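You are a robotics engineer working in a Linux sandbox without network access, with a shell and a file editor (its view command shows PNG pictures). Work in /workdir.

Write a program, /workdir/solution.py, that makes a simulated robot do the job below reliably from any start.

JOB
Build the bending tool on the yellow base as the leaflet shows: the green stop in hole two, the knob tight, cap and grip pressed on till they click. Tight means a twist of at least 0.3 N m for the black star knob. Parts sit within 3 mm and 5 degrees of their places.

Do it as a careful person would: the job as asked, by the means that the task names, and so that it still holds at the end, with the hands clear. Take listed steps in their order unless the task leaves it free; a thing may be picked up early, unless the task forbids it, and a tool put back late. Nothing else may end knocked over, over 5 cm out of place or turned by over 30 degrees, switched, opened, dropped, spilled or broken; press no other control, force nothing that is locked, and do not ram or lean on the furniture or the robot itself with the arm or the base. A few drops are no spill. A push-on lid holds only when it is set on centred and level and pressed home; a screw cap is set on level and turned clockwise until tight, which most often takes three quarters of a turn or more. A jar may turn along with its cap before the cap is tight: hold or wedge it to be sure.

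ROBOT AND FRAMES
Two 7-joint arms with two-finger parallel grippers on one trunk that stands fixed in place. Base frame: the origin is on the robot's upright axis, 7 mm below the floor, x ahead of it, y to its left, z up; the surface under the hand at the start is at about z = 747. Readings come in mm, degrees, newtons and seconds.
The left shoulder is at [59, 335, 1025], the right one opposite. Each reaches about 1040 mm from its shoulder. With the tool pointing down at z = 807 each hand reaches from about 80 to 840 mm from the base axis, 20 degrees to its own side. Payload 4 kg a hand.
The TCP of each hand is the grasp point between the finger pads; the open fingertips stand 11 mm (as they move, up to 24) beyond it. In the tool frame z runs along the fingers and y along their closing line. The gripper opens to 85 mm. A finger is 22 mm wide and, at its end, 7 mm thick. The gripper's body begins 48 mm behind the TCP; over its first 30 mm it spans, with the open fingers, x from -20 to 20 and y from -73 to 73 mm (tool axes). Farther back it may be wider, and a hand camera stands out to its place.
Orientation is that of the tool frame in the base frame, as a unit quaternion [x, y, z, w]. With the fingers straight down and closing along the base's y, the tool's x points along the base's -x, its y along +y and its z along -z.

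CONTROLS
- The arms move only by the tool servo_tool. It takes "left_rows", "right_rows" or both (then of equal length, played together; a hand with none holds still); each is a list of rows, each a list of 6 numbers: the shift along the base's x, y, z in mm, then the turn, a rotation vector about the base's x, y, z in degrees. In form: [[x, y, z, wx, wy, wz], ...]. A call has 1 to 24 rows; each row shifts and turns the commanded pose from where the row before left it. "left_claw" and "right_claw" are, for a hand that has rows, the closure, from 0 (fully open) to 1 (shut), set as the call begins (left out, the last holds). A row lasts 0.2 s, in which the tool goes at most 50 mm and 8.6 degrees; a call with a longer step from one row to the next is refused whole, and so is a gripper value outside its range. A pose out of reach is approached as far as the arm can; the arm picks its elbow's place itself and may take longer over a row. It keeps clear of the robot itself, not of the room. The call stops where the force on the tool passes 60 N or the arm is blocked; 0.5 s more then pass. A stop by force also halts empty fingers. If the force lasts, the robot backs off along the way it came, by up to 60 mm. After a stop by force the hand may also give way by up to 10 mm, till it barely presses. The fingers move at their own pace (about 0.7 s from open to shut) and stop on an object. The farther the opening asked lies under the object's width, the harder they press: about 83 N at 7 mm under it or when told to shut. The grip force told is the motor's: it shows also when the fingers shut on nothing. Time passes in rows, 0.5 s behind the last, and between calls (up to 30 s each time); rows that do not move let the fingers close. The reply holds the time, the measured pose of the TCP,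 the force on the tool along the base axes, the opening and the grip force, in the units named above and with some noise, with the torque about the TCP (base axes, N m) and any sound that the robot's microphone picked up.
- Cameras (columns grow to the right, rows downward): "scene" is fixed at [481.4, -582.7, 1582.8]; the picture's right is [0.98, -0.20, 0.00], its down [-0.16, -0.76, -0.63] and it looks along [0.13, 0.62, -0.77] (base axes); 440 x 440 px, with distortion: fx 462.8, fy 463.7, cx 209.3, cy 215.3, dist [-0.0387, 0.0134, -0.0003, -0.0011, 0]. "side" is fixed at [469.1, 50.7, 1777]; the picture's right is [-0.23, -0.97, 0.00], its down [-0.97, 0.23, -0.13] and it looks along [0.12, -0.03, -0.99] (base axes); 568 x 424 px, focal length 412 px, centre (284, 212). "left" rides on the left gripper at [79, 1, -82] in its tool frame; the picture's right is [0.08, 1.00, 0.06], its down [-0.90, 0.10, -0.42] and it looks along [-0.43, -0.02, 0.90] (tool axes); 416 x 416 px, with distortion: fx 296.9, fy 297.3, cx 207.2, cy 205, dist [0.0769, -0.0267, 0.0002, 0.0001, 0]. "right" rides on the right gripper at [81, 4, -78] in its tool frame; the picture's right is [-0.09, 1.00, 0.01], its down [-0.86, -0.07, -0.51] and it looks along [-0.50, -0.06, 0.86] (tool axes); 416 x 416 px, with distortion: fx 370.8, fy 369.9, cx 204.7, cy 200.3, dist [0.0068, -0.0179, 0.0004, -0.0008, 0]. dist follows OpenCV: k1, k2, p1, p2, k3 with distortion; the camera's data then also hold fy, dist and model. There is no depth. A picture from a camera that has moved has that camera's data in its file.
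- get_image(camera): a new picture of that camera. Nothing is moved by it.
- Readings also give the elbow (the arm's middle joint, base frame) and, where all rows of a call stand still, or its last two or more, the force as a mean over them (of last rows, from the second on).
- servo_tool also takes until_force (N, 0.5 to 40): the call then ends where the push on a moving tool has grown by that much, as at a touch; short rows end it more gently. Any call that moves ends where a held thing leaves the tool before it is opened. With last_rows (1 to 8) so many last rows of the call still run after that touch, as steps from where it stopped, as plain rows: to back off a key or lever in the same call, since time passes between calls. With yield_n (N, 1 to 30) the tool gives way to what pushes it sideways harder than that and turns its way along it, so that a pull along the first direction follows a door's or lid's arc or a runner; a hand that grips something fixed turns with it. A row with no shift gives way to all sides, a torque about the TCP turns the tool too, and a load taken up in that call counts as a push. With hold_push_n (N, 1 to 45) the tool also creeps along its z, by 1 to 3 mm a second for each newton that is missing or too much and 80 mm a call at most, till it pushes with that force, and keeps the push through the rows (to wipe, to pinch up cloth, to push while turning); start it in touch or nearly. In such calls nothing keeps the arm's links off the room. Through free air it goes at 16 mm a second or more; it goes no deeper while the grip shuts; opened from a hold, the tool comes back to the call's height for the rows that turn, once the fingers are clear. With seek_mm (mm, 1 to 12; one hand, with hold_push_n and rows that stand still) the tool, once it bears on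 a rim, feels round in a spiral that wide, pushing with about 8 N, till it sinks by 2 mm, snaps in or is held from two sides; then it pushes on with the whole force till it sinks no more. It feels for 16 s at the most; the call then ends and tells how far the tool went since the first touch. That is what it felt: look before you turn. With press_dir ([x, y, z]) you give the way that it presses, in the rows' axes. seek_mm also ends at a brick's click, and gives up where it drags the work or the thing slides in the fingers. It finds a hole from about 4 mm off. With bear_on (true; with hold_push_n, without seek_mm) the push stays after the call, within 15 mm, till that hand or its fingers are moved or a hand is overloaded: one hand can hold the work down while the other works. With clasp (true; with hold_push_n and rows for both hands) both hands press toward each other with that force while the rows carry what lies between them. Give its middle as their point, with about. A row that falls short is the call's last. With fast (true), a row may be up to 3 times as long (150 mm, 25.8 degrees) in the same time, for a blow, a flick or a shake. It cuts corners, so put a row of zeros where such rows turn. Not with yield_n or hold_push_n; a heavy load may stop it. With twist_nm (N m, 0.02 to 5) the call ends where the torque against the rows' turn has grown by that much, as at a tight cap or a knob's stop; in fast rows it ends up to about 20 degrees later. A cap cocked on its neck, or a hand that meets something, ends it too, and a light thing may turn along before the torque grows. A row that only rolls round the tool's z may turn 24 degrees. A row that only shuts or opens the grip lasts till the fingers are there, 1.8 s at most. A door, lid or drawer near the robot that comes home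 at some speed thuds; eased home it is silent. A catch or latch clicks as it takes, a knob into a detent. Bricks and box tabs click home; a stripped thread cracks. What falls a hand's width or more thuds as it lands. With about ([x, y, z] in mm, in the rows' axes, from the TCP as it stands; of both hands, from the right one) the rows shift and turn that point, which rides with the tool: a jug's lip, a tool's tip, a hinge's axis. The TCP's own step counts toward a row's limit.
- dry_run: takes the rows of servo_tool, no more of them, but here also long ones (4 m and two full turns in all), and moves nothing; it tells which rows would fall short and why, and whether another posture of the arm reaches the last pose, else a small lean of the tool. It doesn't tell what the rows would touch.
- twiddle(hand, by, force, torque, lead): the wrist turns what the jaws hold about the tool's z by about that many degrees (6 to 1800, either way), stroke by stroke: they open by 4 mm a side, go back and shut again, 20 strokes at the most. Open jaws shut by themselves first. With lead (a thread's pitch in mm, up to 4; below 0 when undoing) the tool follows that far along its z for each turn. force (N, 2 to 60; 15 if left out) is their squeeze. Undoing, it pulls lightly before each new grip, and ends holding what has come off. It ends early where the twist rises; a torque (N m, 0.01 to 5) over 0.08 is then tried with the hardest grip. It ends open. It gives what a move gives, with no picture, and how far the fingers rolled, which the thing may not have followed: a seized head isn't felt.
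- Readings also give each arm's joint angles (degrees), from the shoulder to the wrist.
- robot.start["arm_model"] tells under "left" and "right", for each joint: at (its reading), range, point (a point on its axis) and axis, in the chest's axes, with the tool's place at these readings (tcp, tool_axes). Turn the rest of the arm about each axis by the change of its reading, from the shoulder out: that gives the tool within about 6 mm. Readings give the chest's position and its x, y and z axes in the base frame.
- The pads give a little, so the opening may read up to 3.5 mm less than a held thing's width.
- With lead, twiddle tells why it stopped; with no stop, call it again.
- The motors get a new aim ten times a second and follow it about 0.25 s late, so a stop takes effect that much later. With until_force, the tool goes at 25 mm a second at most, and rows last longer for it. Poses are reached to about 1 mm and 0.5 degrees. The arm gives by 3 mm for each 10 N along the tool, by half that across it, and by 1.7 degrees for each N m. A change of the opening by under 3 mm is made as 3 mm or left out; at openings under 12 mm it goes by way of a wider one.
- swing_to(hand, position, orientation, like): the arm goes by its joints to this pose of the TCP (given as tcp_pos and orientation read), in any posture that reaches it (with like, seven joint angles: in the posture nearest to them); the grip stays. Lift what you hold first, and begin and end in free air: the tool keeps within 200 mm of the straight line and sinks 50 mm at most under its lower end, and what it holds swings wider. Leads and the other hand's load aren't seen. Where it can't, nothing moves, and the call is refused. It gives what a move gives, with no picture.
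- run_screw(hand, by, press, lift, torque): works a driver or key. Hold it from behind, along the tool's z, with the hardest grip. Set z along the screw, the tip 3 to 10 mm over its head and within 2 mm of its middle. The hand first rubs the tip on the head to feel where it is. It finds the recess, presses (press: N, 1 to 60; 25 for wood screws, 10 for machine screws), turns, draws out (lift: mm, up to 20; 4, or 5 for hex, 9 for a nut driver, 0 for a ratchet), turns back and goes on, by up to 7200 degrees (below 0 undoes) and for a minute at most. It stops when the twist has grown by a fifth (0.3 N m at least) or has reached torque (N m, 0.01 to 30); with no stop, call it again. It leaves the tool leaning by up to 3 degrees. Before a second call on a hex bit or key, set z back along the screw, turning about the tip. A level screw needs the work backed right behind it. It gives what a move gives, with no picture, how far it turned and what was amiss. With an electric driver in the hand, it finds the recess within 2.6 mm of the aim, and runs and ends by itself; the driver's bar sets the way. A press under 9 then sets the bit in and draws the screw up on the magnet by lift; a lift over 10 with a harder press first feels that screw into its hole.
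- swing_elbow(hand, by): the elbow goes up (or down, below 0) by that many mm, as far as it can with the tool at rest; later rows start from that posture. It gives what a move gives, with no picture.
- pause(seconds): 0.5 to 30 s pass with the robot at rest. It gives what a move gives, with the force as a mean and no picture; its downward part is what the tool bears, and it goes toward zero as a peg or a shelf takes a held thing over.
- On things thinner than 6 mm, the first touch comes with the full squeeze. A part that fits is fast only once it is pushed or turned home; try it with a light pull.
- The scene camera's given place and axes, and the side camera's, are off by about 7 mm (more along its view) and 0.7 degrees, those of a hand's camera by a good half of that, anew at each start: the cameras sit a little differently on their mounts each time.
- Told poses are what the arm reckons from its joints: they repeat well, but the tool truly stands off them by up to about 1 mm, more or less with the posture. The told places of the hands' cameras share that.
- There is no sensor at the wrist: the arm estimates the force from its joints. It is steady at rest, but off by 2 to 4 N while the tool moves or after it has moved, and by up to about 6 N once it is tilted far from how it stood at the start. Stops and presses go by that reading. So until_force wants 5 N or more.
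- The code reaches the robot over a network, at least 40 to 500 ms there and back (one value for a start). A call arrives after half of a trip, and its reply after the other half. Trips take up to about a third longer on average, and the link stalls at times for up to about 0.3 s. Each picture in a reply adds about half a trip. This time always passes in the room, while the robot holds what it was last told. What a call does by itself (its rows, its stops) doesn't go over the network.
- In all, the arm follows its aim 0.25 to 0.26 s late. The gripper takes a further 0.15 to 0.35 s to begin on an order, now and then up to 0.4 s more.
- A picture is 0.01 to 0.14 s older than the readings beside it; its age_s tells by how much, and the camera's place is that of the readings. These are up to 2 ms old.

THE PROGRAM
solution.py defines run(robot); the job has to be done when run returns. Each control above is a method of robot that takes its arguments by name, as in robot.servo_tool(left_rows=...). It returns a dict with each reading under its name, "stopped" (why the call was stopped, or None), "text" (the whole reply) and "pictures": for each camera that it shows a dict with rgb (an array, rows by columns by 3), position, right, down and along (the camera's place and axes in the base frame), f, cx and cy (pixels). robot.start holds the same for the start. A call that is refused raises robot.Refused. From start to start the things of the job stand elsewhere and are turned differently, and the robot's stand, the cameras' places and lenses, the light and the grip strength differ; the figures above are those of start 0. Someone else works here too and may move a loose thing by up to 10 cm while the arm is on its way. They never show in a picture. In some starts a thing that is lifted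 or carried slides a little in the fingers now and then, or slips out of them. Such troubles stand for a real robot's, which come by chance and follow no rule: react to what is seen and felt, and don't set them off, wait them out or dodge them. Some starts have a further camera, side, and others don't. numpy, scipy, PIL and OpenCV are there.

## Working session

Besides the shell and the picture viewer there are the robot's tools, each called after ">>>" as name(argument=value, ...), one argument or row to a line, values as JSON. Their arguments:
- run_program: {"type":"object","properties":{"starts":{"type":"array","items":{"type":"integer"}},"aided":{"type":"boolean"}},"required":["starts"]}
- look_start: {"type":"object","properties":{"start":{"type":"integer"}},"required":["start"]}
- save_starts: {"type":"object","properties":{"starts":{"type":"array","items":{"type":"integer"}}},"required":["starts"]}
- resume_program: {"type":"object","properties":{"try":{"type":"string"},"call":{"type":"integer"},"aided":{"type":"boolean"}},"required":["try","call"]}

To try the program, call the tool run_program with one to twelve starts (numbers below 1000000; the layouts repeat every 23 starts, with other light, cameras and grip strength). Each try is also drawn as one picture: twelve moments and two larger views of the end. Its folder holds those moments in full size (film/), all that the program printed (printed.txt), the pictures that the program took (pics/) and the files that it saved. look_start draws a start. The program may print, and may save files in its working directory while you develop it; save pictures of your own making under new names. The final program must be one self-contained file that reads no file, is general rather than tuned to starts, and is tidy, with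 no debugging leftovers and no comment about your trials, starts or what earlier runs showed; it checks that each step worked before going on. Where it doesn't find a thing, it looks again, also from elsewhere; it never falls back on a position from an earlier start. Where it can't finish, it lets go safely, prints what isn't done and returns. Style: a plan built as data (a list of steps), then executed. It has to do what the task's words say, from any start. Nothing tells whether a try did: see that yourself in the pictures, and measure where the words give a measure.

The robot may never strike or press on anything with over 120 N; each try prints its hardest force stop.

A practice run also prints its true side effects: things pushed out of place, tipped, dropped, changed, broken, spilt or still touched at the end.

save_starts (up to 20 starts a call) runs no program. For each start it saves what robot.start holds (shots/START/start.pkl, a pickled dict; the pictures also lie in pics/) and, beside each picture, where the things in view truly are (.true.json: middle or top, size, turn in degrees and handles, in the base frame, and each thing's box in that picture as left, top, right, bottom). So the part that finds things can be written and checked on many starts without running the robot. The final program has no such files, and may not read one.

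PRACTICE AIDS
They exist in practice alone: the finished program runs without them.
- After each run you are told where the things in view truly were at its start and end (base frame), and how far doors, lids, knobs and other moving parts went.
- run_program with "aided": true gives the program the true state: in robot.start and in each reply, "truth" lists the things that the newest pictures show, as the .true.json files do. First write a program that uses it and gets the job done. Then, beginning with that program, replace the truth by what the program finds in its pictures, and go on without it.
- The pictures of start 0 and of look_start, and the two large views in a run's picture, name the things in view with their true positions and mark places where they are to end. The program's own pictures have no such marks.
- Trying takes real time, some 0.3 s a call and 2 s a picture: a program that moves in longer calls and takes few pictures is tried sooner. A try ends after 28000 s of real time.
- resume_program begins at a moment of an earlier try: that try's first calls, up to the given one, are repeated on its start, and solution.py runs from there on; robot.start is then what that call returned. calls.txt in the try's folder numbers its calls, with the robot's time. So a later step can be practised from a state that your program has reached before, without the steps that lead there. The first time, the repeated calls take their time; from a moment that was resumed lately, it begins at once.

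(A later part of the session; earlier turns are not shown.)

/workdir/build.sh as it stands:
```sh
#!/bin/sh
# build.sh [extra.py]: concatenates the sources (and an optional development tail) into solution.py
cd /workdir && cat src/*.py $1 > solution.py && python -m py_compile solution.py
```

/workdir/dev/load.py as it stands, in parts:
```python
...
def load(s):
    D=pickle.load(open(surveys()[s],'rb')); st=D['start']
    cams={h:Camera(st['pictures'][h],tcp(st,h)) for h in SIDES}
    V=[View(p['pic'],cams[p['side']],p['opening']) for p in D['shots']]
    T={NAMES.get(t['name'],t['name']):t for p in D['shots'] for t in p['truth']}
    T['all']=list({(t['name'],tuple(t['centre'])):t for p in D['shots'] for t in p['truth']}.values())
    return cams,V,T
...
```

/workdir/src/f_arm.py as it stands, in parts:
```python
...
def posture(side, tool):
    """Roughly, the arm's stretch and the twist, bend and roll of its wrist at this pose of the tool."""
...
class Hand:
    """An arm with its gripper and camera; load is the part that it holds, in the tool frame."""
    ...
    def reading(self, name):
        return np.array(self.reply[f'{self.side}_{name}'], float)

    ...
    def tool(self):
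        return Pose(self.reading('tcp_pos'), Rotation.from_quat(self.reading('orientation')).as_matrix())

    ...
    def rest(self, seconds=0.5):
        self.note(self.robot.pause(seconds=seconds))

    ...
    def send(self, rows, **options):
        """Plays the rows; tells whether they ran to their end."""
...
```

>>> run_program(
  starts=[1,2,5,9],
  aided=true,
)

```text
start 1: the program ran to its end; ended at 559 s after 332 calls; force stops 0; side effects: bn die is still touched; picture: runs/019_start1/film.png
truly, at the start (base frame, mm): bar stop middle [462.0, 138.0, 770.0], turned -176.0 degrees; thrust ring middle [706.0, 329.0, 748.0], turned -73.0 degrees; bending lever middle [676.0, -126.0, 761.0], turned -160.0 degrees; forming die middle [597.0, 422.0, 748.0], turned 53.0 degrees; thick washer middle [540.0, 277.0, 747.0], turned 122.0 degrees; roller pin middle [729.0, 214.0, 759.0], turned 115.0 degrees; steel roller middle [515.0, 57.0, 746.0], turned -178.0 degrees; black star knob middle [490.0, -104.0, 748.0], turned -87.0 degrees; pin cap middle [749.0, -267.0, 743.0], turned 88.0 degrees; lever grip middle [556.0, -54.0, 749.0], turned 104.0 degrees; plain baluster middle [691.0, -368.0, 827.0], turned -96.0 degrees; twisted baluster middle [749.0, -373.0, 827.0], turned -96.0 degrees; plain baluster middle [807.0, -379.0, 827.0], turned -96.0 degrees; pin holder middle [623.0, 303.0, 744.0], turned -73.0 degrees; bar stand middle [749.0, -373.0, 751.0], turned -96.0 degrees
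truly, at the end (base frame, mm): bar stop middle [462.0, 138.0, 770.0], turned -176.0 degrees; thrust ring middle [651.0, 54.0, 760.0], turned 134.0 degrees; bending lever middle [668.0, -27.0, 793.0], turned -78.0 degrees; forming die middle [651.0, 54.0, 798.0], turned -18.0 degrees; thick washer middle [540.0, 277.0, 747.0], turned 122.0 degrees; roller pin middle [729.0, 214.0, 759.0], turned 115.0 degrees; steel roller middle [515.0, 57.0, 746.0], turned -178.0 degrees; black star knob middle [490.0, -104.0, 748.0], turned -87.0 degrees; pin cap middle [749.0, -267.0, 743.0], turned 88.0 degrees; lever grip middle [556.0, -54.0, 749.0], turned 104.0 degrees; lever rest middle [745.0, 10.0, 745.0], turned -129.0 degrees; pin holder middle [623.0, 303.0, 744.0], turned -73.0 degrees; bending tool leaflet middle [946.0, 59.0, 869.0], turned -76.0 degrees; plain baluster middle [691.0, -368.0, 827.0], turned -96.0 degrees; twisted baluster middle [749.0, -373.0, 827.0], turned -96.0 degrees; bar stand middle [749.0, -373.0, 751.0], turned -96.0 degrees
, in feel_down
    raise Setback(f'the {hand.load.name} would not go down onto its seat')
<run_path>.Setback: the die would not go down onto its seat

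start 2: the program ran to its end; ended at 716 s after 438 calls; force stops 0; side effects: bn knob is still touched; picture: runs/019_start2/film.png
truly, at the start (base frame, mm): bar stop middle [451.0, 63.0, 772.0], turned -120.0 degrees; thrust ring middle [669.0, 378.0, 751.0], turned -42.0 degrees; bending lever middle [660.0, -169.0, 764.0], turned -172.0 degrees; forming die middle [519.0, -124.0, 751.0], turned -4.0 degrees; thick washer middle [542.0, 276.0, 750.0], turned -45.0 degrees; roller pin middle [619.0, 171.0, 762.0], turned -24.0 degrees; steel roller middle [452.0, 273.0, 749.0], turned -133.0 degrees; black star knob middle [764.0, 326.0, 751.0], turned -56.0 degrees; pin cap middle [682.0, -227.0, 747.0], turned -83.0 degrees; lever grip middle [574.0, -52.0, 752.0], turned 83.0 degrees; plain baluster middle [622.0, -316.0, 831.0], turned -94.0 degrees; twisted baluster middle [680.0, -321.0, 831.0], turned -94.0 degrees; pin holder middle [605.0, 327.0, 748.0], turned -51.0 degrees; plain baluster middle [738.0, -325.0, 831.0], turned -94.0 degrees; bar stand middle [680.0, -321.0, 755.0], turned -94.0 degrees; lever rest middle [695.0, 57.0, 749.0], turned -91.0 degrees
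truly, at the end (base frame, mm): bar stop middle [451.0, 63.0, 772.0], turned -120.0 degrees; thrust ring middle [595.0, 70.0, 762.0], turned 102.0 degrees; bending lever middle [602.0, -6.0, 793.0], turned -85.0 degrees; forming die middle [595.0, 71.0, 798.0], turned 135.0 degrees; thick washer middle [595.0, 71.0, 812.0], turned -65.0 degrees; roller pin middle [619.0, 171.0, 762.0], turned -24.0 degrees; steel roller middle [452.0, 273.0, 749.0], turned -133.0 degrees; black star knob middle [597.0, 72.0, 838.0], turned -144.0 degrees; pin cap middle [682.0, -227.0, 747.0], turned -83.0 degrees; lever grip middle [420.0, -67.0, 752.0], turned 30.0 degrees; lever rest middle [695.0, 57.0, 749.0], turned -91.0 degrees; pin holder middle [605.0, 327.0, 748.0], turned -51.0 degrees; bending tool leaflet middle [889.0, 77.0, 873.0], turned -84.0 degrees; plain baluster middle [622.0, -316.0, 831.0], turned -94.0 degrees; head rail middle [562.0, -624.0, 758.0], turned -43.0 degrees; twisted baluster middle [680.0, -321.0, 831.0], turned -94.0 degrees
 in feel_down
    raise Setback(f'the {hand.load.name} would not go down onto its seat')
<run_path>.Setback: the knob would not go down onto its seat

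start 5: the program ran to its end; ended at 458 s after 223 calls; force stops 0; side effects: bn lever is still touched; picture: runs/019_start5/film.png
truly, at the start (base frame, mm): bar stop middle [696.0, 325.0, 775.0], turned 94.0 degrees; thrust ring middle [625.0, 279.0, 752.0], turned -127.0 degrees; bending lever middle [831.0, -26.0, 776.0], turned -81.0 degrees; forming die middle [646.0, -104.0, 752.0], turned 116.0 degrees; thick washer middle [445.0, 248.0, 751.0], turned 110.0 degrees; roller pin middle [492.0, 19.0, 764.0], turned -28.0 degrees; steel roller middle [720.0, 173.0, 750.0], turned -117.0 degrees; black star knob middle [736.0, -91.0, 752.0], turned -80.0 degrees; pin cap middle [688.0, -212.0, 747.0], turned -148.0 degrees; lever grip middle [465.0, -149.0, 753.0], turned 63.0 degrees; pin holder middle [535.0, 264.0, 748.0], turned -80.0 degrees; plain baluster middle [719.0, -365.0, 830.0], turned -101.0 degrees
truly, at the end (base frame, mm): bar stop middle [696.0, 325.0, 775.0], turned 94.0 degrees; thrust ring middle [647.0, 33.0, 764.0], turned -69.0 degrees; bending lever middle [819.0, -28.0, 831.0], turned -80.0 degrees; forming die middle [572.0, -186.0, 752.0], turned 119.0 degrees; thick washer middle [445.0, 248.0, 751.0], turned 109.0 degrees; steel roller middle [720.0, 173.0, 750.0], turned -117.0 degrees; black star knob middle [736.0, -91.0, 752.0], turned -80.0 degrees; pin cap middle [688.0, -212.0, 747.0], turned -148.0 degrees; lever grip middle [465.0, -149.0, 753.0], turned 63.0 degrees; bending tool leaflet middle [967.0, -2.0, 872.0], turned -84.0 degrees; lever rest middle [804.0, 21.0, 749.0], turned -74.0 degrees; twisted baluster middle [775.0, -377.0, 830.0], turned -101.0 degrees; plain baluster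 middle [832.0, -388.0, 830.0], turned -101.0 degrees; plain baluster middle [719.0, -365.0, 830.0], turned -101.0 degrees; bar stand middle [775.0, -377.0, 754.0], turned -101.0 degrees
'})")
<run_path>.Setback: the right hand was stopped (stopped in row 5 (right hand): the arm was blocked; the commanded pose is now the measured one)

start 9: the program ran to its end; ended at 356 s after 194 calls; force stops 0; side effects: none; picture: runs/019_start9/film.png
truly, at the start (base frame, mm): bar stop middle [569.0, 536.0, 779.0], turned -60.0 degrees; thrust ring middle [671.0, 456.0, 757.0], turned -82.0 degrees; bending lever middle [576.0, 35.0, 770.0], turned -64.0 degrees; forming die middle [554.0, 322.0, 757.0], turned -55.0 degrees; thick washer middle [497.0, 450.0, 756.0], turned 80.0 degrees; roller pin middle [481.0, 311.0, 768.0], turned -178.0 degrees; steel roller middle [550.0, -113.0, 755.0], turned 179.0 degrees; black star knob middle [437.0, 216.0, 757.0], turned -138.0 degrees; pin cap middle [383.0, 6.0, 752.0], turned 81.0 degrees; lever grip middle [455.0, -107.0, 758.0], turned 48.0 degrees; plain baluster middle [599.0, -227.0, 836.0], turned -111.0 degrees; twisted baluster middle [653.0, -248.0, 836.0], turned -111.0 degrees; pin holder middle [584.0, 453.0, 754.0], turned -88.0 degrees; bar stand middle [653.0, -248.0, 760.0], turned -111.0 degrees
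truly, at the end (base frame, mm): bar stop middle [569.0, 536.0, 779.0], turned -60.0 degrees; thrust ring middle [612.0, 187.0, 769.0], turned 52.0 degrees; bending lever middle [620.0, 104.0, 802.0], turned -85.0 degrees; forming die middle [635.0, 320.0, 757.0], turned -56.0 degrees; thick washer middle [497.0, 450.0, 756.0], turned 80.0 degrees; roller pin middle [481.0, 311.0, 768.0], turned -178.0 degrees; steel roller middle [550.0, -113.0, 755.0], turned 179.0 degrees; black star knob middle [437.0, 216.0, 757.0], turned -138.0 degrees; pin cap middle [383.0, 6.0, 752.0], turned 81.0 degrees; lever grip middle [455.0, -107.0, 758.0], turned 48.0 degrees; pin holder middle [584.0, 453.0, 754.0], turned -88.0 degrees; lever rest middle [731.0, 143.0, 754.0], turned -101.0 degrees; bending tool leaflet middle [909.0, 229.0, 878.0], turned -82.0 degrees; head rail middle [579.0, -515.0, 763.0], turned -57.0 degrees; rail rest middle [579.0, -515.0, 752.0], turned -57.0 degrees
le "solution.py", line 1204, in pick
    raise Setback(f'the {name} is no longer where it was')
<run_path>.Setback: the die is no longer where it was
```

```bash
cd /workdir && tail -n +30 runs/019_start1/log.txt | head -22 | cut -c1-200; echo; grep -v track runs/019_start2/log.txt | tail -n +2| head -75 | cut -c1-170; echo; grep -B14 Traceback runs/019_start5/log.txt | cut -c1-200; tail -4 runs/019_start5/calls.txt | cut -c1-300; echo;  grep -B5 Traceback runs/019_start9/log.txt | cut -c1-200
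```

```text
[185 358s]    poke 0 -0.63 [-0.16 -0.3   0.77] [-1.9  0.  -6.2]
[194 373s]    lever 0.27 0.73
[194 373s] seated lever [-0.02  0.23  0.28] 1.65 0.75 err [ 0.4 -0.3 -0.2] tilt 1
[202 389s] locate die [597.62 421.92 735.91] [-0.62 -0.16 -0.24] 0.67 [0.74] err [ 0.6 -0.1 -0.2] tilt 0
[202 389s] fit die left cost 0.14 pick yaw 64 slant 0 [547.  21.  47.  71.] place [651.  54. 786.] yaw -3 slant 0 [662.  16.  69.  30.]
[207 401s]    track 45 [0.49 0.42 0.  ] 0.12 0.74
[210 405s]    track 15 [-0.48 -0.02  0.  ] 0.51 0.63
[214 411s]    shut 0.11 48.00 49.54 93.5 [-0.21 -0.04  0.  ] 0.50
[214 411s]    load-plan [-0.17 -0.11  0.44] [ 0.06 -0.05  0.02]
[214 411s]    hold [-0.25  0.04 -0.04] [ 0.   -1.31 -0.01] 0.60 48.00 err [ 0.4 -0.7  0. ] tilt 0
[218 416s]    hold [-0.25  0.06 -0.05] [ 0.   -1.22 -0.  ] 0.61 48.00 err [ 0.4 -0.   0.2] tilt 0
[221 421s]    hold [ 1.67 -0.09  1.11] [-0.    1.71  0.01] 0.41 47.50 err [0.2 0.2 2.8] tilt 0
[221 421s]    sight [0.05 0.04 0.02] 0.70 0.98
[224 425s]    hold [-0.01 -0.12  0.  ] [ 0.   -0.04 -0.  ] 0.41 47.50 err [ 1.  -0.4  2. ] tilt 2
[224 425s]    sight [-0.13 -0.15 -0.07] 0.71 0.95
[228 434s]    poke 0 2.96 [0.75 0.4  3.06] [ 3.5  1.7 -1.9]
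[232 439s]    poke 1 3.16 [0.65 0.6  3.46] [ 1.6  0.  -3.9]
[236 444s]    poke 2 3.26 [0.55 0.5  4.16] [ 0.1  0.  -3.9]
[240 449s]    poke 3 3.06 [0.55 0.5  3.16] [ 3.4 -1.4 -1.7]
[244 454s]    poke 4 3.06 [0.65 0.4  3.16] [ 3.3  0.7 -3.1]
[248 458s]    poke 5 2.96 [0.65 0.5  3.16] [ 0.   2.8 -2.6]
[252 463s]    poke 6 3.36 [0.75 0.5  4.06] [-2.2  2.1 -4.3]

[96 179s] locate ring [668.9  378.87 748.27] [0.54 0.01 0.44] 0.68 [0.76] err [-0.1  0.9  1. ] tilt 0
[96 179s] fit ring left cost 1.20 pick yaw 86 slant 36 [664.  18.  75.  61.] place [595.  71. 759.] yaw -129 slant 36 [585.  57.  67. -50.]
[109 202s]    shut 0.18 32.80 33.34 47.9 [ 0.5  -0.87  0.  ] 0.64
[109 202s]    load-plan [-0.93  0.01  0.39] [-0.27 -0.28  0.  ]
[109 202s]    hold [-0.1  -0.01  0.06] [-0.01 -0.51  0.02] 0.66 32.80 err [0.4 0.9 1. ] tilt 0
[113 206s]    hold [-0.51  0.09  0.19] [-0.03 -2.27  0.08] 0.64 32.80 err [-0.2  0.4  0.5] tilt 0
[117 215s]    hold [-0.12  0.15 -0.02] [-0.   -0.34  0.01] 0.70 32.80 err [ 0.1 -0.6  0.6] tilt 0
[117 215s]    sight [ 0.28 -0.22  0.5 ] 0.72 0.85
[120 218s]    hold [-0.09  0.11 -0.  ] [-0.   -0.27  0.01] 0.70 32.80 err [ 0.3 -0.7  0.4] tilt 0
[120 218s]    sight [ 0.16 -0.42  0.39] 0.70 0.90
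[124 230s]    poke 0 0.48 [-0.33 -0.68  0.48] [-0.3 -0.7  2.2]
[133 243s] seated ring [ 0.36 -0.07  0.32] 0.00 0.71 err [0.1 0.7 0.9] tilt 0
[141 259s] locate die [ 518.81 -123.48  740.43] [-0.3  -0.05  0.33] 0.69 [0.73] err [-0.2  0.5  0.5] tilt 0
[149 275s] locate pin [619.61 170.85 741.4 ] [0.75 0.04 0.48] 0.61 [0.47] err [ 0.6 -0.1  1.2] tilt 0
[156 286s] locate grip [570.09 -84.44 753.07] [0.55 0.14 0.11] 0.76 [0.69] err [0.3 0.6 1.1] tilt 90
[156 286s] aside grip inf left cost 2.00 pick yaw -97 slant 0 [646.  17.  62. -51.] place [435. -97. 752.] yaw -60 slant 0 [541.  21.  47.   4.]
[168 332s]    shut 0.38 22.80 24.08 8.3 [-0.32  0.08 -0.  ] 0.55
[168 332s]    load-plan [-0.48  0.1   0.03] [-0.23 -0.05  0.21]
[168 332s]    hold [-0.1   0.01  0.53] [-0.01 -1.07  0.04] 0.69 22.80 err [0.2 0.8 0.3] tilt 90
[172 337s]    hold [-0.1   0.01  0.42] [-0.01 -0.89  0.03] 0.68 22.80 err [-0.1  1.  -0.3] tilt 90
[185 360s] locate grip [437.   -95.36 753.33] [1.53 1.09 0.76] 0.79 [0.68] err [0.2 0.4 1.3] tilt 90
[198 388s] locate lever [ 738.02 -158.33  741.19] [-0.1  -0.54 -0.87] 0.76 [0.75] err [-0.2 -0.  -0.6] tilt 5
[198 388s] fit lever right cost 0.18 pick yaw 8 slant 5 [611.  22.  53. -22.] place [595.  71. 766.] yaw 96 slant 0 [646.  17.  65.  55.]
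[210 407s]    shut 0.70 34.80 34.81 47.5 [-0.43  0.27  0.  ] 0.57
[210 407s]    load-plan [-0.67  0.01  1.81] [ 0.11 -0.26  0.2 ]
[210 407s]    hold [ 0.62 -0.2  -1.84] [ 0.17  1.6  -0.16] 0.58 34.80 err [-0.3  0.5 -0.6] tilt 5
[214 412s]    hold [ 0.83 -0.07 -2.58] [ 0.25  2.24 -0.24] 0.63 34.80 err [-0.2  0.1 -0.4] tilt 5
[217 416s]    hold [-0.15  0.07  0.66] [-0.11 -0.55  0.12] 0.67 34.80 err [-0.4 -0.6 -0.6] tilt 2
[217 416s]    sight [-0.79 -0.3   0.52] 0.72 0.89
[220 419s]    hold [-0.15  0.04  0.67] [-0.1  -0.55  0.1 ] 0.64 34.80 err [-0.8 -0.4 -0.6] tilt 2
[220 419s]    sight [-0.75 -0.14  0.54] 0.71 0.89
[224 430s]    poke 0 -0.99 [ 0.45 -0.15 -0.89] [ 0.5 -1.8 -1.6]
[233 443s]    lever -0.75 0.62
[233 443s] seated lever [-0.38  0.52 -0.17] 1.61 0.68 err [-0.7 -0.  -0.1] tilt 1
[240 453s] locate die [ 519.   -123.58  740.18] [ 0.19 -0.1  -0.16] 0.67 [0.72] err [0.  0.4 0.3] tilt 0
[240 453s] fit die left cost 0.14 pick yaw -118 slant 0 [651.  17.  63. -64.] place [595.  71. 787.] yaw 21 slant 0 [605.  17.  60.  59.]
[253 478s]    shut 0.92 46.00 46.30 47.5 [0.03 0.99 0.  ] 0.49
[253 478s]    load-plan [ 0.16 -0.02 -0.16] [-0.05  0.29  0.16]
[253 478s]    hold [-0.25  0.01 -0.06] [-0.02 -1.19  0.04] 0.57 46.00 err [-0.2 -0.3  0.5] tilt 0
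[257 482s]    hold [-0.29  0.06 -0.02] [-0.02 -1.74  0.06] 0.60 46.00 err [ 0.2  0.3 -0. ] tilt 0
[260 488s]    hold [-0.23  0.05 -0.06] [-0.02 -1.1   0.04] 0.60 46.00 err [-0.5  0.3  0.8] tilt 0
[260 488s]    sight [ 0.18 -0.17  0.33] 0.79 1.00
[263 491s]    hold [-0.23  0.04 -0.06] [-0.01 -1.08  0.04] 0.60 46.00 err [ 0.2 -0.2  0.2] tilt 0
[263 491s]    sight [ 0.35 -0.23  0.28] 0.79 0.98
[266 499s]    poke 0 -0.00 [-0.05 -0.08  0.7 ] [-1.3 -0.5 -0.2]
[275 512s]    lever -0.20 0.65
[275 512s] seated die [ 0.48 -0.13  0.9 ] 0.00 0.68 err [ 0.2 -0.4  0.7] tilt 1
[282 523s] locate washer [542.53 276.4  748.33] [0.56 0.08 0.46] 0.82 [0.82] err [0.5 0.4 1.1] tilt 0
[282 523s] fit washer left cost 0.11 pick yaw 11 slant 0 [490.  23.  41.  37.] place [595.  71. 809.] yaw -9 slant 0 [609.  17.  62.  28.]
[294 541s]    shut -0.45 31.20 31.49 47.6 [-0.21  0.21  0.  ] 0.71
[294 541s]    load-plan [-0.52  0.1  -0.71] [-0.39  0.11 -0.24]
[294 541s]    hold [-0.05 -0.02  0.01] [-0.01 -0.46  0.02] 0.70 31.20 err [0.4 0.4 1.1] tilt 0
[298 546s]    hold [-0.03  0.01 -0.1 ] [ 0.01  0.6  -0.02] 0.60 31.20 err [0.3 0.4 0.7] tilt 0
[301 549s]    hold [-0.07 -0.04 -0.13] [ 0.01  0.59 -0.02] 0.64 31.20 err [-0.2  0.2  1. ] tilt 0
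[301 549s]    sight [ 0.08 -0.04  0.13] 0.73 0.98
[304 552s]    hold [-0.08 -0.07 -0.11] [ 0.01  0.39 -0.01] 0.65 31.20 err [ 0.2 -0.1  1.1] tilt 0
[304 552s]    sight [ 0.35 -0.13  0.44] 0.72 0.93
[307 558s]    poke 0 0.79 [0.57 0.02 1.29] [-0.8  0.  -0.2]
[316 570s]    lever -0.18 0.68
[316 570s] seated washer [0.9  0.05 1.07] 0.00 0.76 err [ 0.6 -0.2  0.7] tilt 1
[323 580s] locate knob [764.   326.7  740.89] [ 0.19 -0.14  0.65] 0.86 [0.76] err [-0.   0.7  1. ] tilt 0
[323 580s] fit knob left cost 0.21 pick yaw 4 slant 12 [643.  21.  50.  17.] place [595.  71. 822.] yaw -84 slant 12 [581.   5.  53. -58.]
[335 596s]    shut -0.13 34.80 34.26 48.2 [ 0.01 -0.12  0.  ] 0.59
[335 596s]    load-plan [ 0.18  0.03 -0.25] [-0.17  0.04  0.25]
[335 596s]    hold [-0.51 -0.03 -0.15] [-0.03 -2.05  0.08] 0.67 34.80 err [0.2 0.4 0.5] tilt 0
[339 601s]    hold [-0.47 -0.   -0.12] [-0.03 -2.    0.07] 0.74 34.80 err [-0.2 -0.1 -0.4] tilt 0
[342 606s]    hold [-0.45  0.03 -0.1 ] [-0.03 -1.97  0.07] 0.76 34.80 err [0.4 0.3 0.5] tilt 0
[342 606s]    sight [0.28 0.27 0.4 ] 0.73 0.98
[345 609s]    hold [-0.44  0.04 -0.1 ] [-0.03 -1.93  0.07] 0.75 34.80 err [ 0.5  0.1 -0. ] tilt 0
[345 609s]    sight [0.46 0.38 0.38] 0.74 0.95
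[348 613s]    poke 0 1.80 [ 0.05 -0.03  1.8 ] [-0.3  0.2 -0.5]
[351 618s]    poke 1 1.80 [ 0.35 -0.03  1.8 ] [-0.8 -0.1  0.4]
[355 622s]    poke 2 2.00 [-0.05 -0.33  2.1 ] [ 0.8 -2.3 -0.2]
[359 626s]    poke 3 2.10 [-0.15 -0.43  2.2 ] [ 2.6 -2.6 -0.2]
[363 630s]    poke 4 2.00 [-0.35 -0.13  2.  ] [ 2.  -2.2  2. ]

[169 350s]    load-plan [-0.9  -0.15 -0.44] [-0.05  0.01  0.13]
[169 350s]    hold [-0.35  0.11 -0.16] [ 0.   -1.29 -0.  ] 0.54 51.70 err [ 0.1  0.3 -0.6] tilt 0
[173 356s]    hold [-0.41  0.17 -0.16] [ 0.   -1.75 -0.  ] 0.60 51.70 err [-0.2  0.2 -0.5] tilt 0
[185 382s] locate die [ 572.4  -185.79  739.55] [ 0.54 -0.22  0.18] 0.66 [0.72] err [0.4 0.2 0. ] tilt 0
[192 395s] locate knob [736.39 -90.94 739.07] [-0.33 -0.1   0.74] 0.80 [0.77] err [ 0.4  0.1 -0.5] tilt 0
[199 409s] locate cap [ 687.96 -210.52  740.01] [-0.68  0.95  1.39] 0.62 [0.77] err [-0.   1.5  0.3] tilt 0
[209 429s] locate lever [817.37  58.85 742.89] [ 0.   -0.09 -0.25] 0.65 [0.76] err [-0.1 -0.4 -1.3] tilt 0
[209 429s] aside lever inf right cost 3.02 pick yaw 164 slant 25 [703.  35.  57. 131.] place [555. 149. 741.] yaw 93 slant 22 [594.  32.  72.  16.]
[214 442s]    track 45 [ 0.89 -0.37 -0.  ] -0.02 0.62
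[217 446s]    track 15 [ 0.53  0.31 -0.  ] -0.01 0.70
[221 452s]    shut 0.42 12.20 12.46 93.6 [-0.23  0.56 -0.  ] 0.74
[221 452s]    load-plan [-0.75  0.56 -0.48] [-0.23 -0.07  0.29]
[221 452s]    hold [ 0.19 -0.14 -0.33] [ 0.06  0.31 -0.07] 0.75 12.20 err [ 1.   0.1 -1.3] tilt 0
[223 457s] !! stopped stopped in row 5 (right hand): the arm was blocked; the commanded pose is now the measured one
[223 457s] Traceback (most recent call last):
220 452.3 s pause
221 452.8 s get_image
222 454.9 s servo_tool
223 457.3 s servo_tool

[180 328s]    lever -0.00 0.62
[180 328s] seated lever [-0.08  0.22  0.96] 1.28 0.64 err [ 0.5 -0.3  0.7] tilt 1
[189 346s] locate die [554.24 321.64 744.52] [-0.44  0.19  0.07] 0.64 [0.73] err [ 0.2 -0.4 -0.6] tilt 0
[189 346s] fit die left cost 0.14 pick yaw 25 slant 0 [498.  23.  41.  46.] place [613. 186. 794.] yaw -70 slant 0 [583.  18.  57. -42.]
[194 356s]    track 45 [ 0.01  0.64 -0.  ] 0.00 0.02
[194 356s] Traceback (most recent call last):
```

View /workdir/runs/019_start5/film.png

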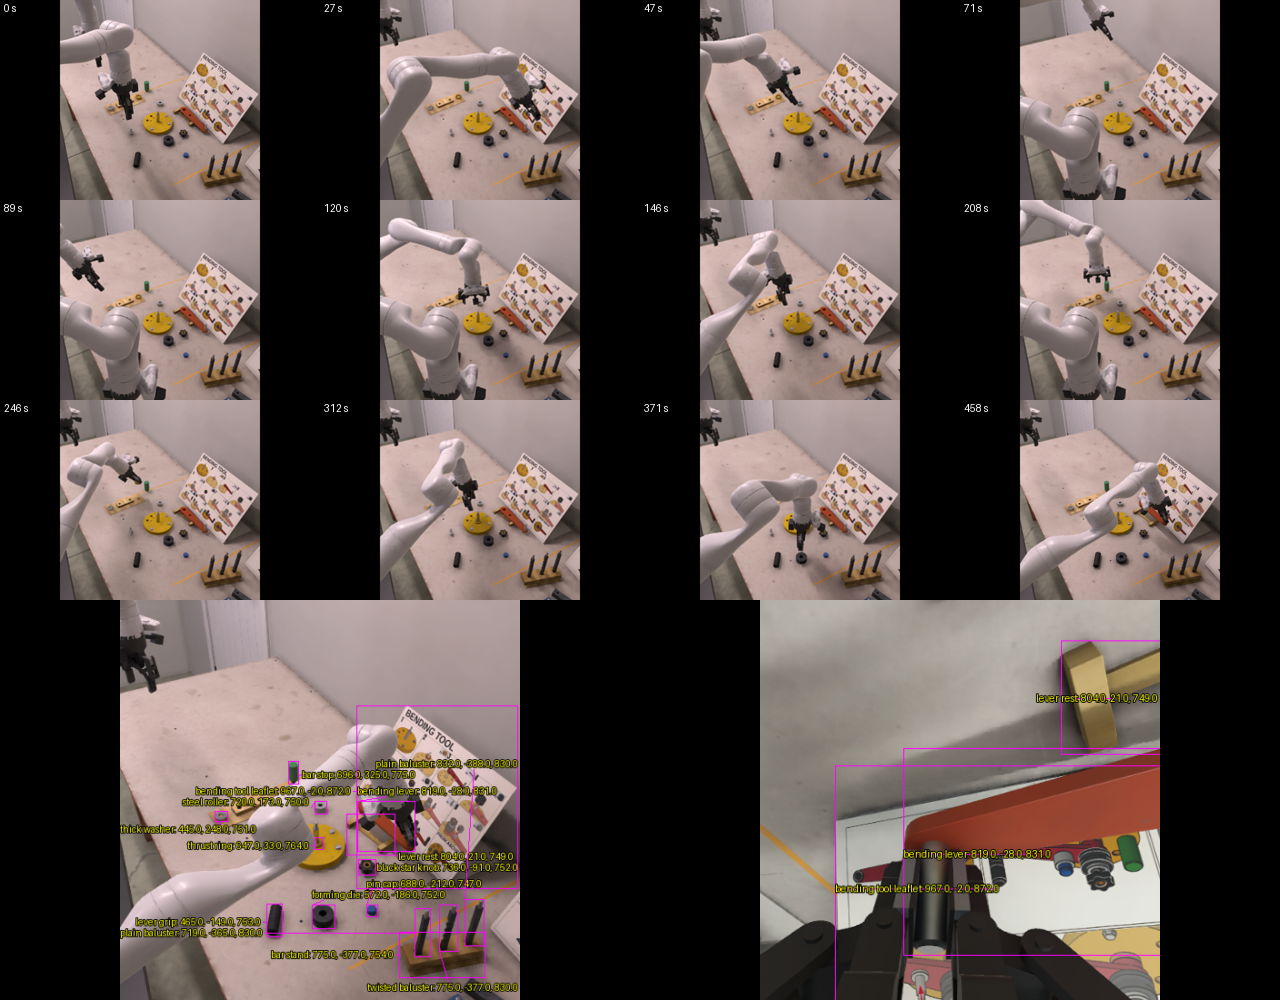

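```bash
cd /workdir && cat > /tmp/x.py <<'EOF'


np.set_printoptions(precision=1, suppress=True, linewidth=220)
def run(robot):
    h=Hand(robot,'right')
    def say(): print(h.tool.p,h.reading('joint angles'),h.reading('elbow'),h.reading('ft_force'),np.array(posture('right',h.tool)),h.reply['t'],h.reply['stopped'])
    h.rest(); say()
    for i in range(8):
        h.send([[0,0,4,0,0,0]]*3); say()
    print(robot.start.keys())
EOF
./build.sh /tmp/x.py; python - <<'EOF'
import pickle
st=pickle.load(open('/workdir/shots/5/start.pkl','rb'))
for k,v in st['arm_model']['right'].items(): print(k,v)
EOF
```

```text
at [-1.87, 19.6, -40.28, 82.43, 12.62, 82.54, 141.59]
range [[-175.0, 175.0], [-126.0, 126.0], [-175.0, 175.0], [2.0, 145.0], [-175.0, 175.0], [-117.0, 117.0], [-175.0, 175.0]]
point [[60.0, -330.0, -128.4], [59.8, -335.4, 0.0], [130.1, -344.1, 198.2], [196.9, -341.4, 397.8], [355.2, -208.0, 372.2], [437.4, -142.7, 358.4], [437.3, -142.5, 191.0]]
axis [[0.0, 0.0, 1.0], [0.0327, 0.9995, 0.0], [-0.3352, 0.011, -0.9421], [-0.5838, 0.7824, 0.2168], [-0.7772, -0.6158, 0.1295], [-0.621, 0.7838, 0.0003], [-0.0001, -0.0004, 1.0]]
slides [False, False, False, False, False, False, False]
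tcp [437.4, -142.4, 48.9]
tool_axes [[-1.0, 0.0004, -0.0001], [0.0004, 1.0, 0.0004], [0.0001, 0.0004, -1.0]]
```

>>> resume_program(
  try="019_start5",
  call=222,
  aided=true,
)

```text
start 5: the program ran to its end; ended at 472 s after 10 calls; force stops 0; side effects: bn lever is still touched; picture: runs/020_start5/film.png
truly, at the start (base frame, mm): bar stop middle [696.0, 325.0, 775.0], turned 94.0 degrees; thrust ring middle [625.0, 279.0, 752.0], turned -127.0 degrees; bending lever middle [831.0, -26.0, 776.0], turned -81.0 degrees; forming die middle [646.0, -104.0, 752.0], turned 116.0 degrees; thick washer middle [445.0, 248.0, 751.0], turned 110.0 degrees; roller pin middle [492.0, 19.0, 764.0], turned -28.0 degrees; steel roller middle [720.0, 173.0, 750.0], turned -117.0 degrees; black star knob middle [736.0, -91.0, 752.0], turned -80.0 degrees; pin cap middle [688.0, -212.0, 747.0], turned -148.0 degrees; lever grip middle [465.0, -149.0, 753.0], turned 63.0 degrees; pin holder middle [535.0, 264.0, 748.0], turned -80.0 degrees; plain baluster middle [719.0, -365.0, 830.0], turned -101.0 degrees
truly, at the end (base frame, mm): bar stop middle [696.0, 325.0, 775.0], turned 94.0 degrees; thrust ring middle [647.0, 33.0, 764.0], turned -69.0 degrees; bending lever middle [831.0, -27.0, 886.0], turned -80.0 degrees; forming die middle [572.0, -186.0, 752.0], turned 119.0 degrees; thick washer middle [445.0, 248.0, 751.0], turned 109.0 degrees; roller pin middle [492.0, 19.0, 764.0], turned -28.0 degrees; steel roller middle [720.0, 173.0, 750.0], turned -117.0 degrees; black star knob middle [736.0, -91.0, 752.0], turned -80.0 degrees; pin cap middle [688.0, -212.0, 747.0], turned -148.0 degrees; lever grip middle [465.0, -149.0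, 753.0], turned 63.0 degrees; bending tool leaflet middle [967.0, -2.0, 872.0], turned -84.0 degrees; lever rest middle [804.0, 21.0, 749.0], turned -74.0 degrees; twisted baluster middle [775.0, -377.0, 830.0], turned -101.0 degrees; plain baluster middle [832.0, -388.0, 830.0], turned -101.0 degrees; plain baluster middle [719.0, -365.0, 830.0], turned -101.0 degrees; bar stand middle [775.0, -377.0, 754.0], turned -101.0 degrees
[ 843.8 -119.9  807.6] [  8.4  78.8 -61.1  32.8  80.1  69.6 123. ] [ 468.  -278.1 1111.9] [-1.9 -1.5 -6.9] [706.   34.   58.6 131.7] 456.9 None
[ 844.  -119.3  820.6] [  8.5  78.3 -63.3  32.   81.5  71.2 123.7] [ 468.  -278.  1114.9] [-2.6 -0.5 -7.5] [707.2  33.5  59.8 132.5] 458.6 None
[ 844.2 -119.6  831. ] [  8.8  77.7 -63.3  31.   80.9  72.2 124.7] [ 465.9 -275.9 1120.1] [-0.6 -0.4 -7.9] [709.5  33.   61.5 133.2] 460.2 None
[ 844.1 -119.8  843.9] [  9.   76.8 -63.3  30.3  80.3  73.  125.4] [ 465.  -275.1 1127.1] [ 0.2 -1.4 -8.3] [710.1  32.7  62.4 133.8] 462.0 None
[ 843.7 -118.8  856.1] [  9.5  76.  -63.3  29.2  79.7  74.  126.4] [ 462.9 -272.  1132.1] [-2.8 -0.2 -7.8] [711.8  32.3  63.9 134.5] 463.5 None
[ 844.1 -120.1  868.9] [  9.8  75.2 -63.3  28.1  79.1  75.  127.4] [ 461.1 -270.  1137.9] [-0.6 -1.  -6.2] [713.9  31.9  65.5 135.4] 465.3 None
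[ 844.3 -119.7  880.8] [ 10.4  74.6 -63.3  26.7  78.6  76.  128.5] [ 458.9 -266.1 1142.1] [-0.1 -2.  -6.6] [716.4  31.5  67.2 136.2] 466.8 None
[ 844.2 -119.6  894.5] [ 11.1  73.9 -63.3  24.6  77.9  77.3 130.1] [ 457.  -261.  1146.9] [-1.1 -1.  -7.5] [719.   31.   69.2 137.1] 469.1 None
[ 843.9 -120.4  904.3] [ 11.6  73.4 -63.1  23.3  77.4  78.1 131.1] [ 454.9 -258.  1151. ] [-1.7 -0.9 -6.4] [720.9  30.9  70.7 137.8] 471.4 None
dict_keys(['stopped', 'text', 't', 'left_tcp_pos', 'left_orientation', 'left_ft_force', 'left_torque', 'left_gripper_width', 'left_grip_force', 'left_joint angles', 'left_elbow', 'right_tcp_pos', 'right_orientation', 'right_ft_force', 'right_torque', 'right_gripper_width', 'right_grip_force', 'right_joint angles', 'right_elbow', "right joints allow a turn about the tool's z of", 'chest position', 'chest axes', 'truth', 'pictures', 'arm_model'])
```

```bash
cd /workdir && cat > /tmp/x.py <<'EOF'


np.set_printoptions(precision=1, suppress=True, linewidth=220)
def run(robot):
    h=Hand(robot,'right')
    def say(): print(h.tool.p,h.reading('joint angles'),h.reading('elbow'),h.reading('ft_force'),np.array(posture('right',h.tool)),h.reply['t'],h.reply['stopped'])
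    say()
    print(robot.dry_run(right_rows=[[0,0,19,0,0,0]]*5)['text'])
    for i in range(5):
        h.send([[0,0,19,0,0,0]]*1); say()
    h.send([[0,0,-17,0,0,0]]*5); say()
    h.send([[0,0,17,0,0,0]]*5); say()
    print(h.reply['text'])
EOF
./build.sh /tmp/x.py
```

```text
(no output)
```

>>> resume_program(
  try="019_start5",
  call=222,
  aided=true,
)

```text
start 5: the program ran to its end; ended at 468 s after 9 calls; force stops 0; side effects: bn lever is still touched; picture: runs/021_start5/film.png
truly, at the start (base frame, mm): bar stop middle [696.0, 325.0, 775.0], turned 94.0 degrees; thrust ring middle [625.0, 279.0, 752.0], turned -127.0 degrees; bending lever middle [831.0, -26.0, 776.0], turned -81.0 degrees; forming die middle [646.0, -104.0, 752.0], turned 116.0 degrees; thick washer middle [445.0, 248.0, 751.0], turned 110.0 degrees; roller pin middle [492.0, 19.0, 764.0], turned -28.0 degrees; steel roller middle [720.0, 173.0, 750.0], turned -117.0 degrees; black star knob middle [736.0, -91.0, 752.0], turned -80.0 degrees; pin cap middle [688.0, -212.0, 747.0], turned -148.0 degrees; lever grip middle [465.0, -149.0, 753.0], turned 63.0 degrees; pin holder middle [535.0, 264.0, 748.0], turned -80.0 degrees; plain baluster middle [719.0, -365.0, 830.0], turned -101.0 degrees
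truly, at the end (base frame, mm): bar stop middle [696.0, 325.0, 775.0], turned 94.0 degrees; thrust ring middle [647.0, 33.0, 764.0], turned -69.0 degrees; bending lever middle [821.0, -27.0, 834.0], turned -80.0 degrees; forming die middle [572.0, -186.0, 752.0], turned 119.0 degrees; thick washer middle [445.0, 248.0, 751.0], turned 109.0 degrees; roller pin middle [492.0, 19.0, 764.0], turned -28.0 degrees; steel roller middle [720.0, 173.0, 750.0], turned -117.0 degrees; black star knob middle [736.0, -91.0, 752.0], turned -80.0 degrees; pin cap middle [688.0, -212.0, 747.0], turned -148.0 degrees; lever grip middle [465.0, -149.0, 753.0], turned 63.0 degrees; bending tool leaflet middle [967.0, -2.0, 872.0], turned -84.0 degrees; lever rest middle [804.0, 21.0, 749.0], turned -74.0 degrees; twisted baluster middle [775.0, -377.0, 830.0], turned -101.0 degrees; plain baluster middle [832.0, -388.0, 830.0], turned -101.0 degrees; plain baluster middle [719.0, -365.0, 830.0], turned -101.0 degrees; bar stand middle [775.0, -377.0, 754.0], turned -101.0 degrees
[ 844.4 -119.8  808.8] [  8.5  78.7 -61.   32.6  80.1  69.7 123.1] [ 468.2 -277.9 1113.1] [-0.4  0.4 -6.3] [706.1  34.1  58.6 131.8] 454.9 None
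every row is in reach
[ 844.9 -120.3  829.3] [  8.6  77.8 -63.4  31.5  81.2  71.8 124.3] [ 467.  -278.1 1119.1] [-1.  -0.9 -6.2] [708.3  33.3  60.7 132.9] 457.2 None
[ 841.  -119.1  834. ] [  9.2  77.5 -63.4  30.2  80.2  73.2 125.5] [ 466.  -273.1 1120.9] [-3.3  0.3 -8.1] [710.5  32.4  62.7 133.9] 458.3 None
[ 841.8 -119.8  854.7] [  9.8  76.2 -63.4  28.4  79.2  74.8 127.1] [ 463.1 -270.1 1131.1] [-2.2 -0.5 -6.3] [713.8  31.9  65.3 135. ] 459.6 None
[ 842.  -119.   874.3] [ 10.6  75.1 -63.3  26.2  78.4  76.4 128.9] [ 459.9 -263.9 1138.9] [-1.  -0.8 -6.3] [716.9  31.4  67.7 136.2] 460.7 None
[ 844.4 -119.1  906.5] [ 12.   73.4 -63.2  22.5  77.4  78.4 131.6] [ 455.  -254.9 1151. ] [-0.6 -1.7 -7.9] [722.   30.7  71.2 138.1] 462.7 None
[ 844.7 -118.1  822.5] [  9.1  78.3 -62.5  30.8  80.5  71.5 124.5] [ 467.1 -274.  1115.9] [-0.2 -0.3 -7.5] [710.   33.1  61.1 133.1] 465.5 None
[ 835.2 -119.8  852. ] [ 12.6  77.1 -60.9  21.4  75.1  78.3 132.3] [ 461. -249. 1124.] [-0.7 -0.9 -7.1] [723.6  30.   72.  138.6] 468.0 stopped in row 5 (right hand): the arm was blocked; the commanded pose is now the measured one
t: 468.0
left_tcp_pos: [330.9, 518.8, 1059.2]
left_orientation: [0.966, 0.259, 0.0, 0.002]
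left_ft_force: [0.7, 0.0, -0.2]
left_torque: [0.15, 0.03, -0.05]
left_gripper_width: 85.3
left_grip_force: 0.1
left_joint angles: [-50.9, 4.0, -16.8, 100.1, 1.0, 76.0, 3.9]
left_elbow: [73.0, 354.9, 1445.1]
right_tcp_pos: [835.2, -119.8, 852.0]
right_orientation: [0.128, 0.974, -0.036, 0.183]
right_ft_force: [-0.7, -0.9, -7.1]
right_torque: [-0.33, -0.47, 0.0]
right_gripper_width: 12.2
right_grip_force: 93.9
right_joint angles: [12.6, 77.1, -60.9, 21.4, 75.1, 78.3, 132.3]
right_elbow: [461.0, -249.0, 1124.0]
right joints allow a turn about the tool's z of: [310.0, -40.0]
chest position: [0.3, 0.1, 1024.8]
chest axes: [[1.0, 0.0, -0.0002], [0.0, 1.0, 0.0], [0.0002, 0.0, 1.0]]
stops so far: 1
stopped in row 5 (right hand): the arm was blocked; the commanded pose is now the measured one
```

```bash
cd /workdir && cat > /tmp/x.py <<'EOF'


def run(robot):
    print(robot.start['text'])
EOF
./build.sh /tmp/x.py
```

```text
(no output)
```

>>> resume_program(
  try="019_start5",
  call=223,
  aided=true,
)

```text
start 5: the program ran to its end; ended at 458 s after 0 calls; force stops 0; side effects: bn lever is still touched; picture: runs/022_start5/film.png
truly, at the start (base frame, mm): bar stop middle [696.0, 325.0, 775.0], turned 94.0 degrees; thrust ring middle [625.0, 279.0, 752.0], turned -127.0 degrees; bending lever middle [831.0, -26.0, 776.0], turned -81.0 degrees; forming die middle [646.0, -104.0, 752.0], turned 116.0 degrees; thick washer middle [445.0, 248.0, 751.0], turned 110.0 degrees; roller pin middle [492.0, 19.0, 764.0], turned -28.0 degrees; steel roller middle [720.0, 173.0, 750.0], turned -117.0 degrees; black star knob middle [736.0, -91.0, 752.0], turned -80.0 degrees; pin cap middle [688.0, -212.0, 747.0], turned -148.0 degrees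; lever grip middle [465.0, -149.0, 753.0], turned 63.0 degrees; pin holder middle [535.0, 264.0, 748.0], turned -80.0 degrees; plain baluster middle [719.0, -365.0, 830.0], turned -101.0 degrees
truly, at the end (base frame, mm): bar stop middle [696.0, 325.0, 775.0], turned 94.0 degrees; thrust ring middle [647.0, 33.0, 764.0], turned -69.0 degrees; bending lever middle [819.0, -28.0, 831.0], turned -80.0 degrees; forming die middle [572.0, -186.0, 752.0], turned 119.0 degrees; thick washer middle [445.0, 248.0, 751.0], turned 109.0 degrees; roller pin middle [492.0, 19.0, 764.0], turned -28.0 degrees; steel roller middle [720.0, 173.0, 750.0], turned -117.0 degrees; black star knob middle [736.0, -91.0, 752.0], turned -80.0 degrees; pin cap middle [688.0, -212.0, 747.0], turned -148.0 degrees; lever grip middle [465.0, -149.0, 753.0], turned 63.0 degrees; bending tool leaflet middle [967.0, -2.0, 872.0], turned -84.0 degrees; lever rest middle [804.0, 21.0, 749.0], turned -74.0 degrees; twisted baluster middle [775.0, -377.0, 830.0], turned -101.0 degrees; plain baluster middle [832.0, -388.0, 830.0], turned -101.0 degrees; plain baluster middle [719.0, -365.0, 830.0], turned -101.0 degrees; bar stand middle [775.0, -377.0, 754.0], turned -101.0 degrees
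t: 457.3
left_tcp_pos: [330.9, 518.8, 1059.2]
left_orientation: [0.966, 0.259, 0.0, 0.002]
left_ft_force: [0.6, -0.2, -0.2]
left_torque: [0.18, 0.02, -0.1]
left_gripper_width: 85.3
left_grip_force: 0.1
left_joint angles: [-50.9, 4.0, -16.7, 100.1, 1.0, 76.0, 3.9]
left_elbow: [73.0, 354.9, 1445.1]
right_tcp_pos: [835.2, -121.0, 856.7]
right_orientation: [0.129, 0.973, -0.033, 0.19]
right_ft_force: [-0.4, -0.5, -6.4]
right_torque: [-0.52, -0.33, 0.04]
right_gripper_width: 12.2
right_grip_force: 93.9
right_joint angles: [11.2, 76.3, -62.1, 24.8, 76.6, 77.4, 130.2]
right_elbow: [461.2, -259.9, 1130.1]
right joints allow a turn about the tool's z of: [310.0, -40.0]
chest position: [0.3, 0.1, 1024.8]
chest axes: [[1.0, 0.0, -0.0002], [0.0, 1.0, 0.0], [0.0002, 0.0, 1.0]]
stops so far: 1
stopped in row 5 (right hand): the arm was blocked; the commanded pose is now the measured one
```

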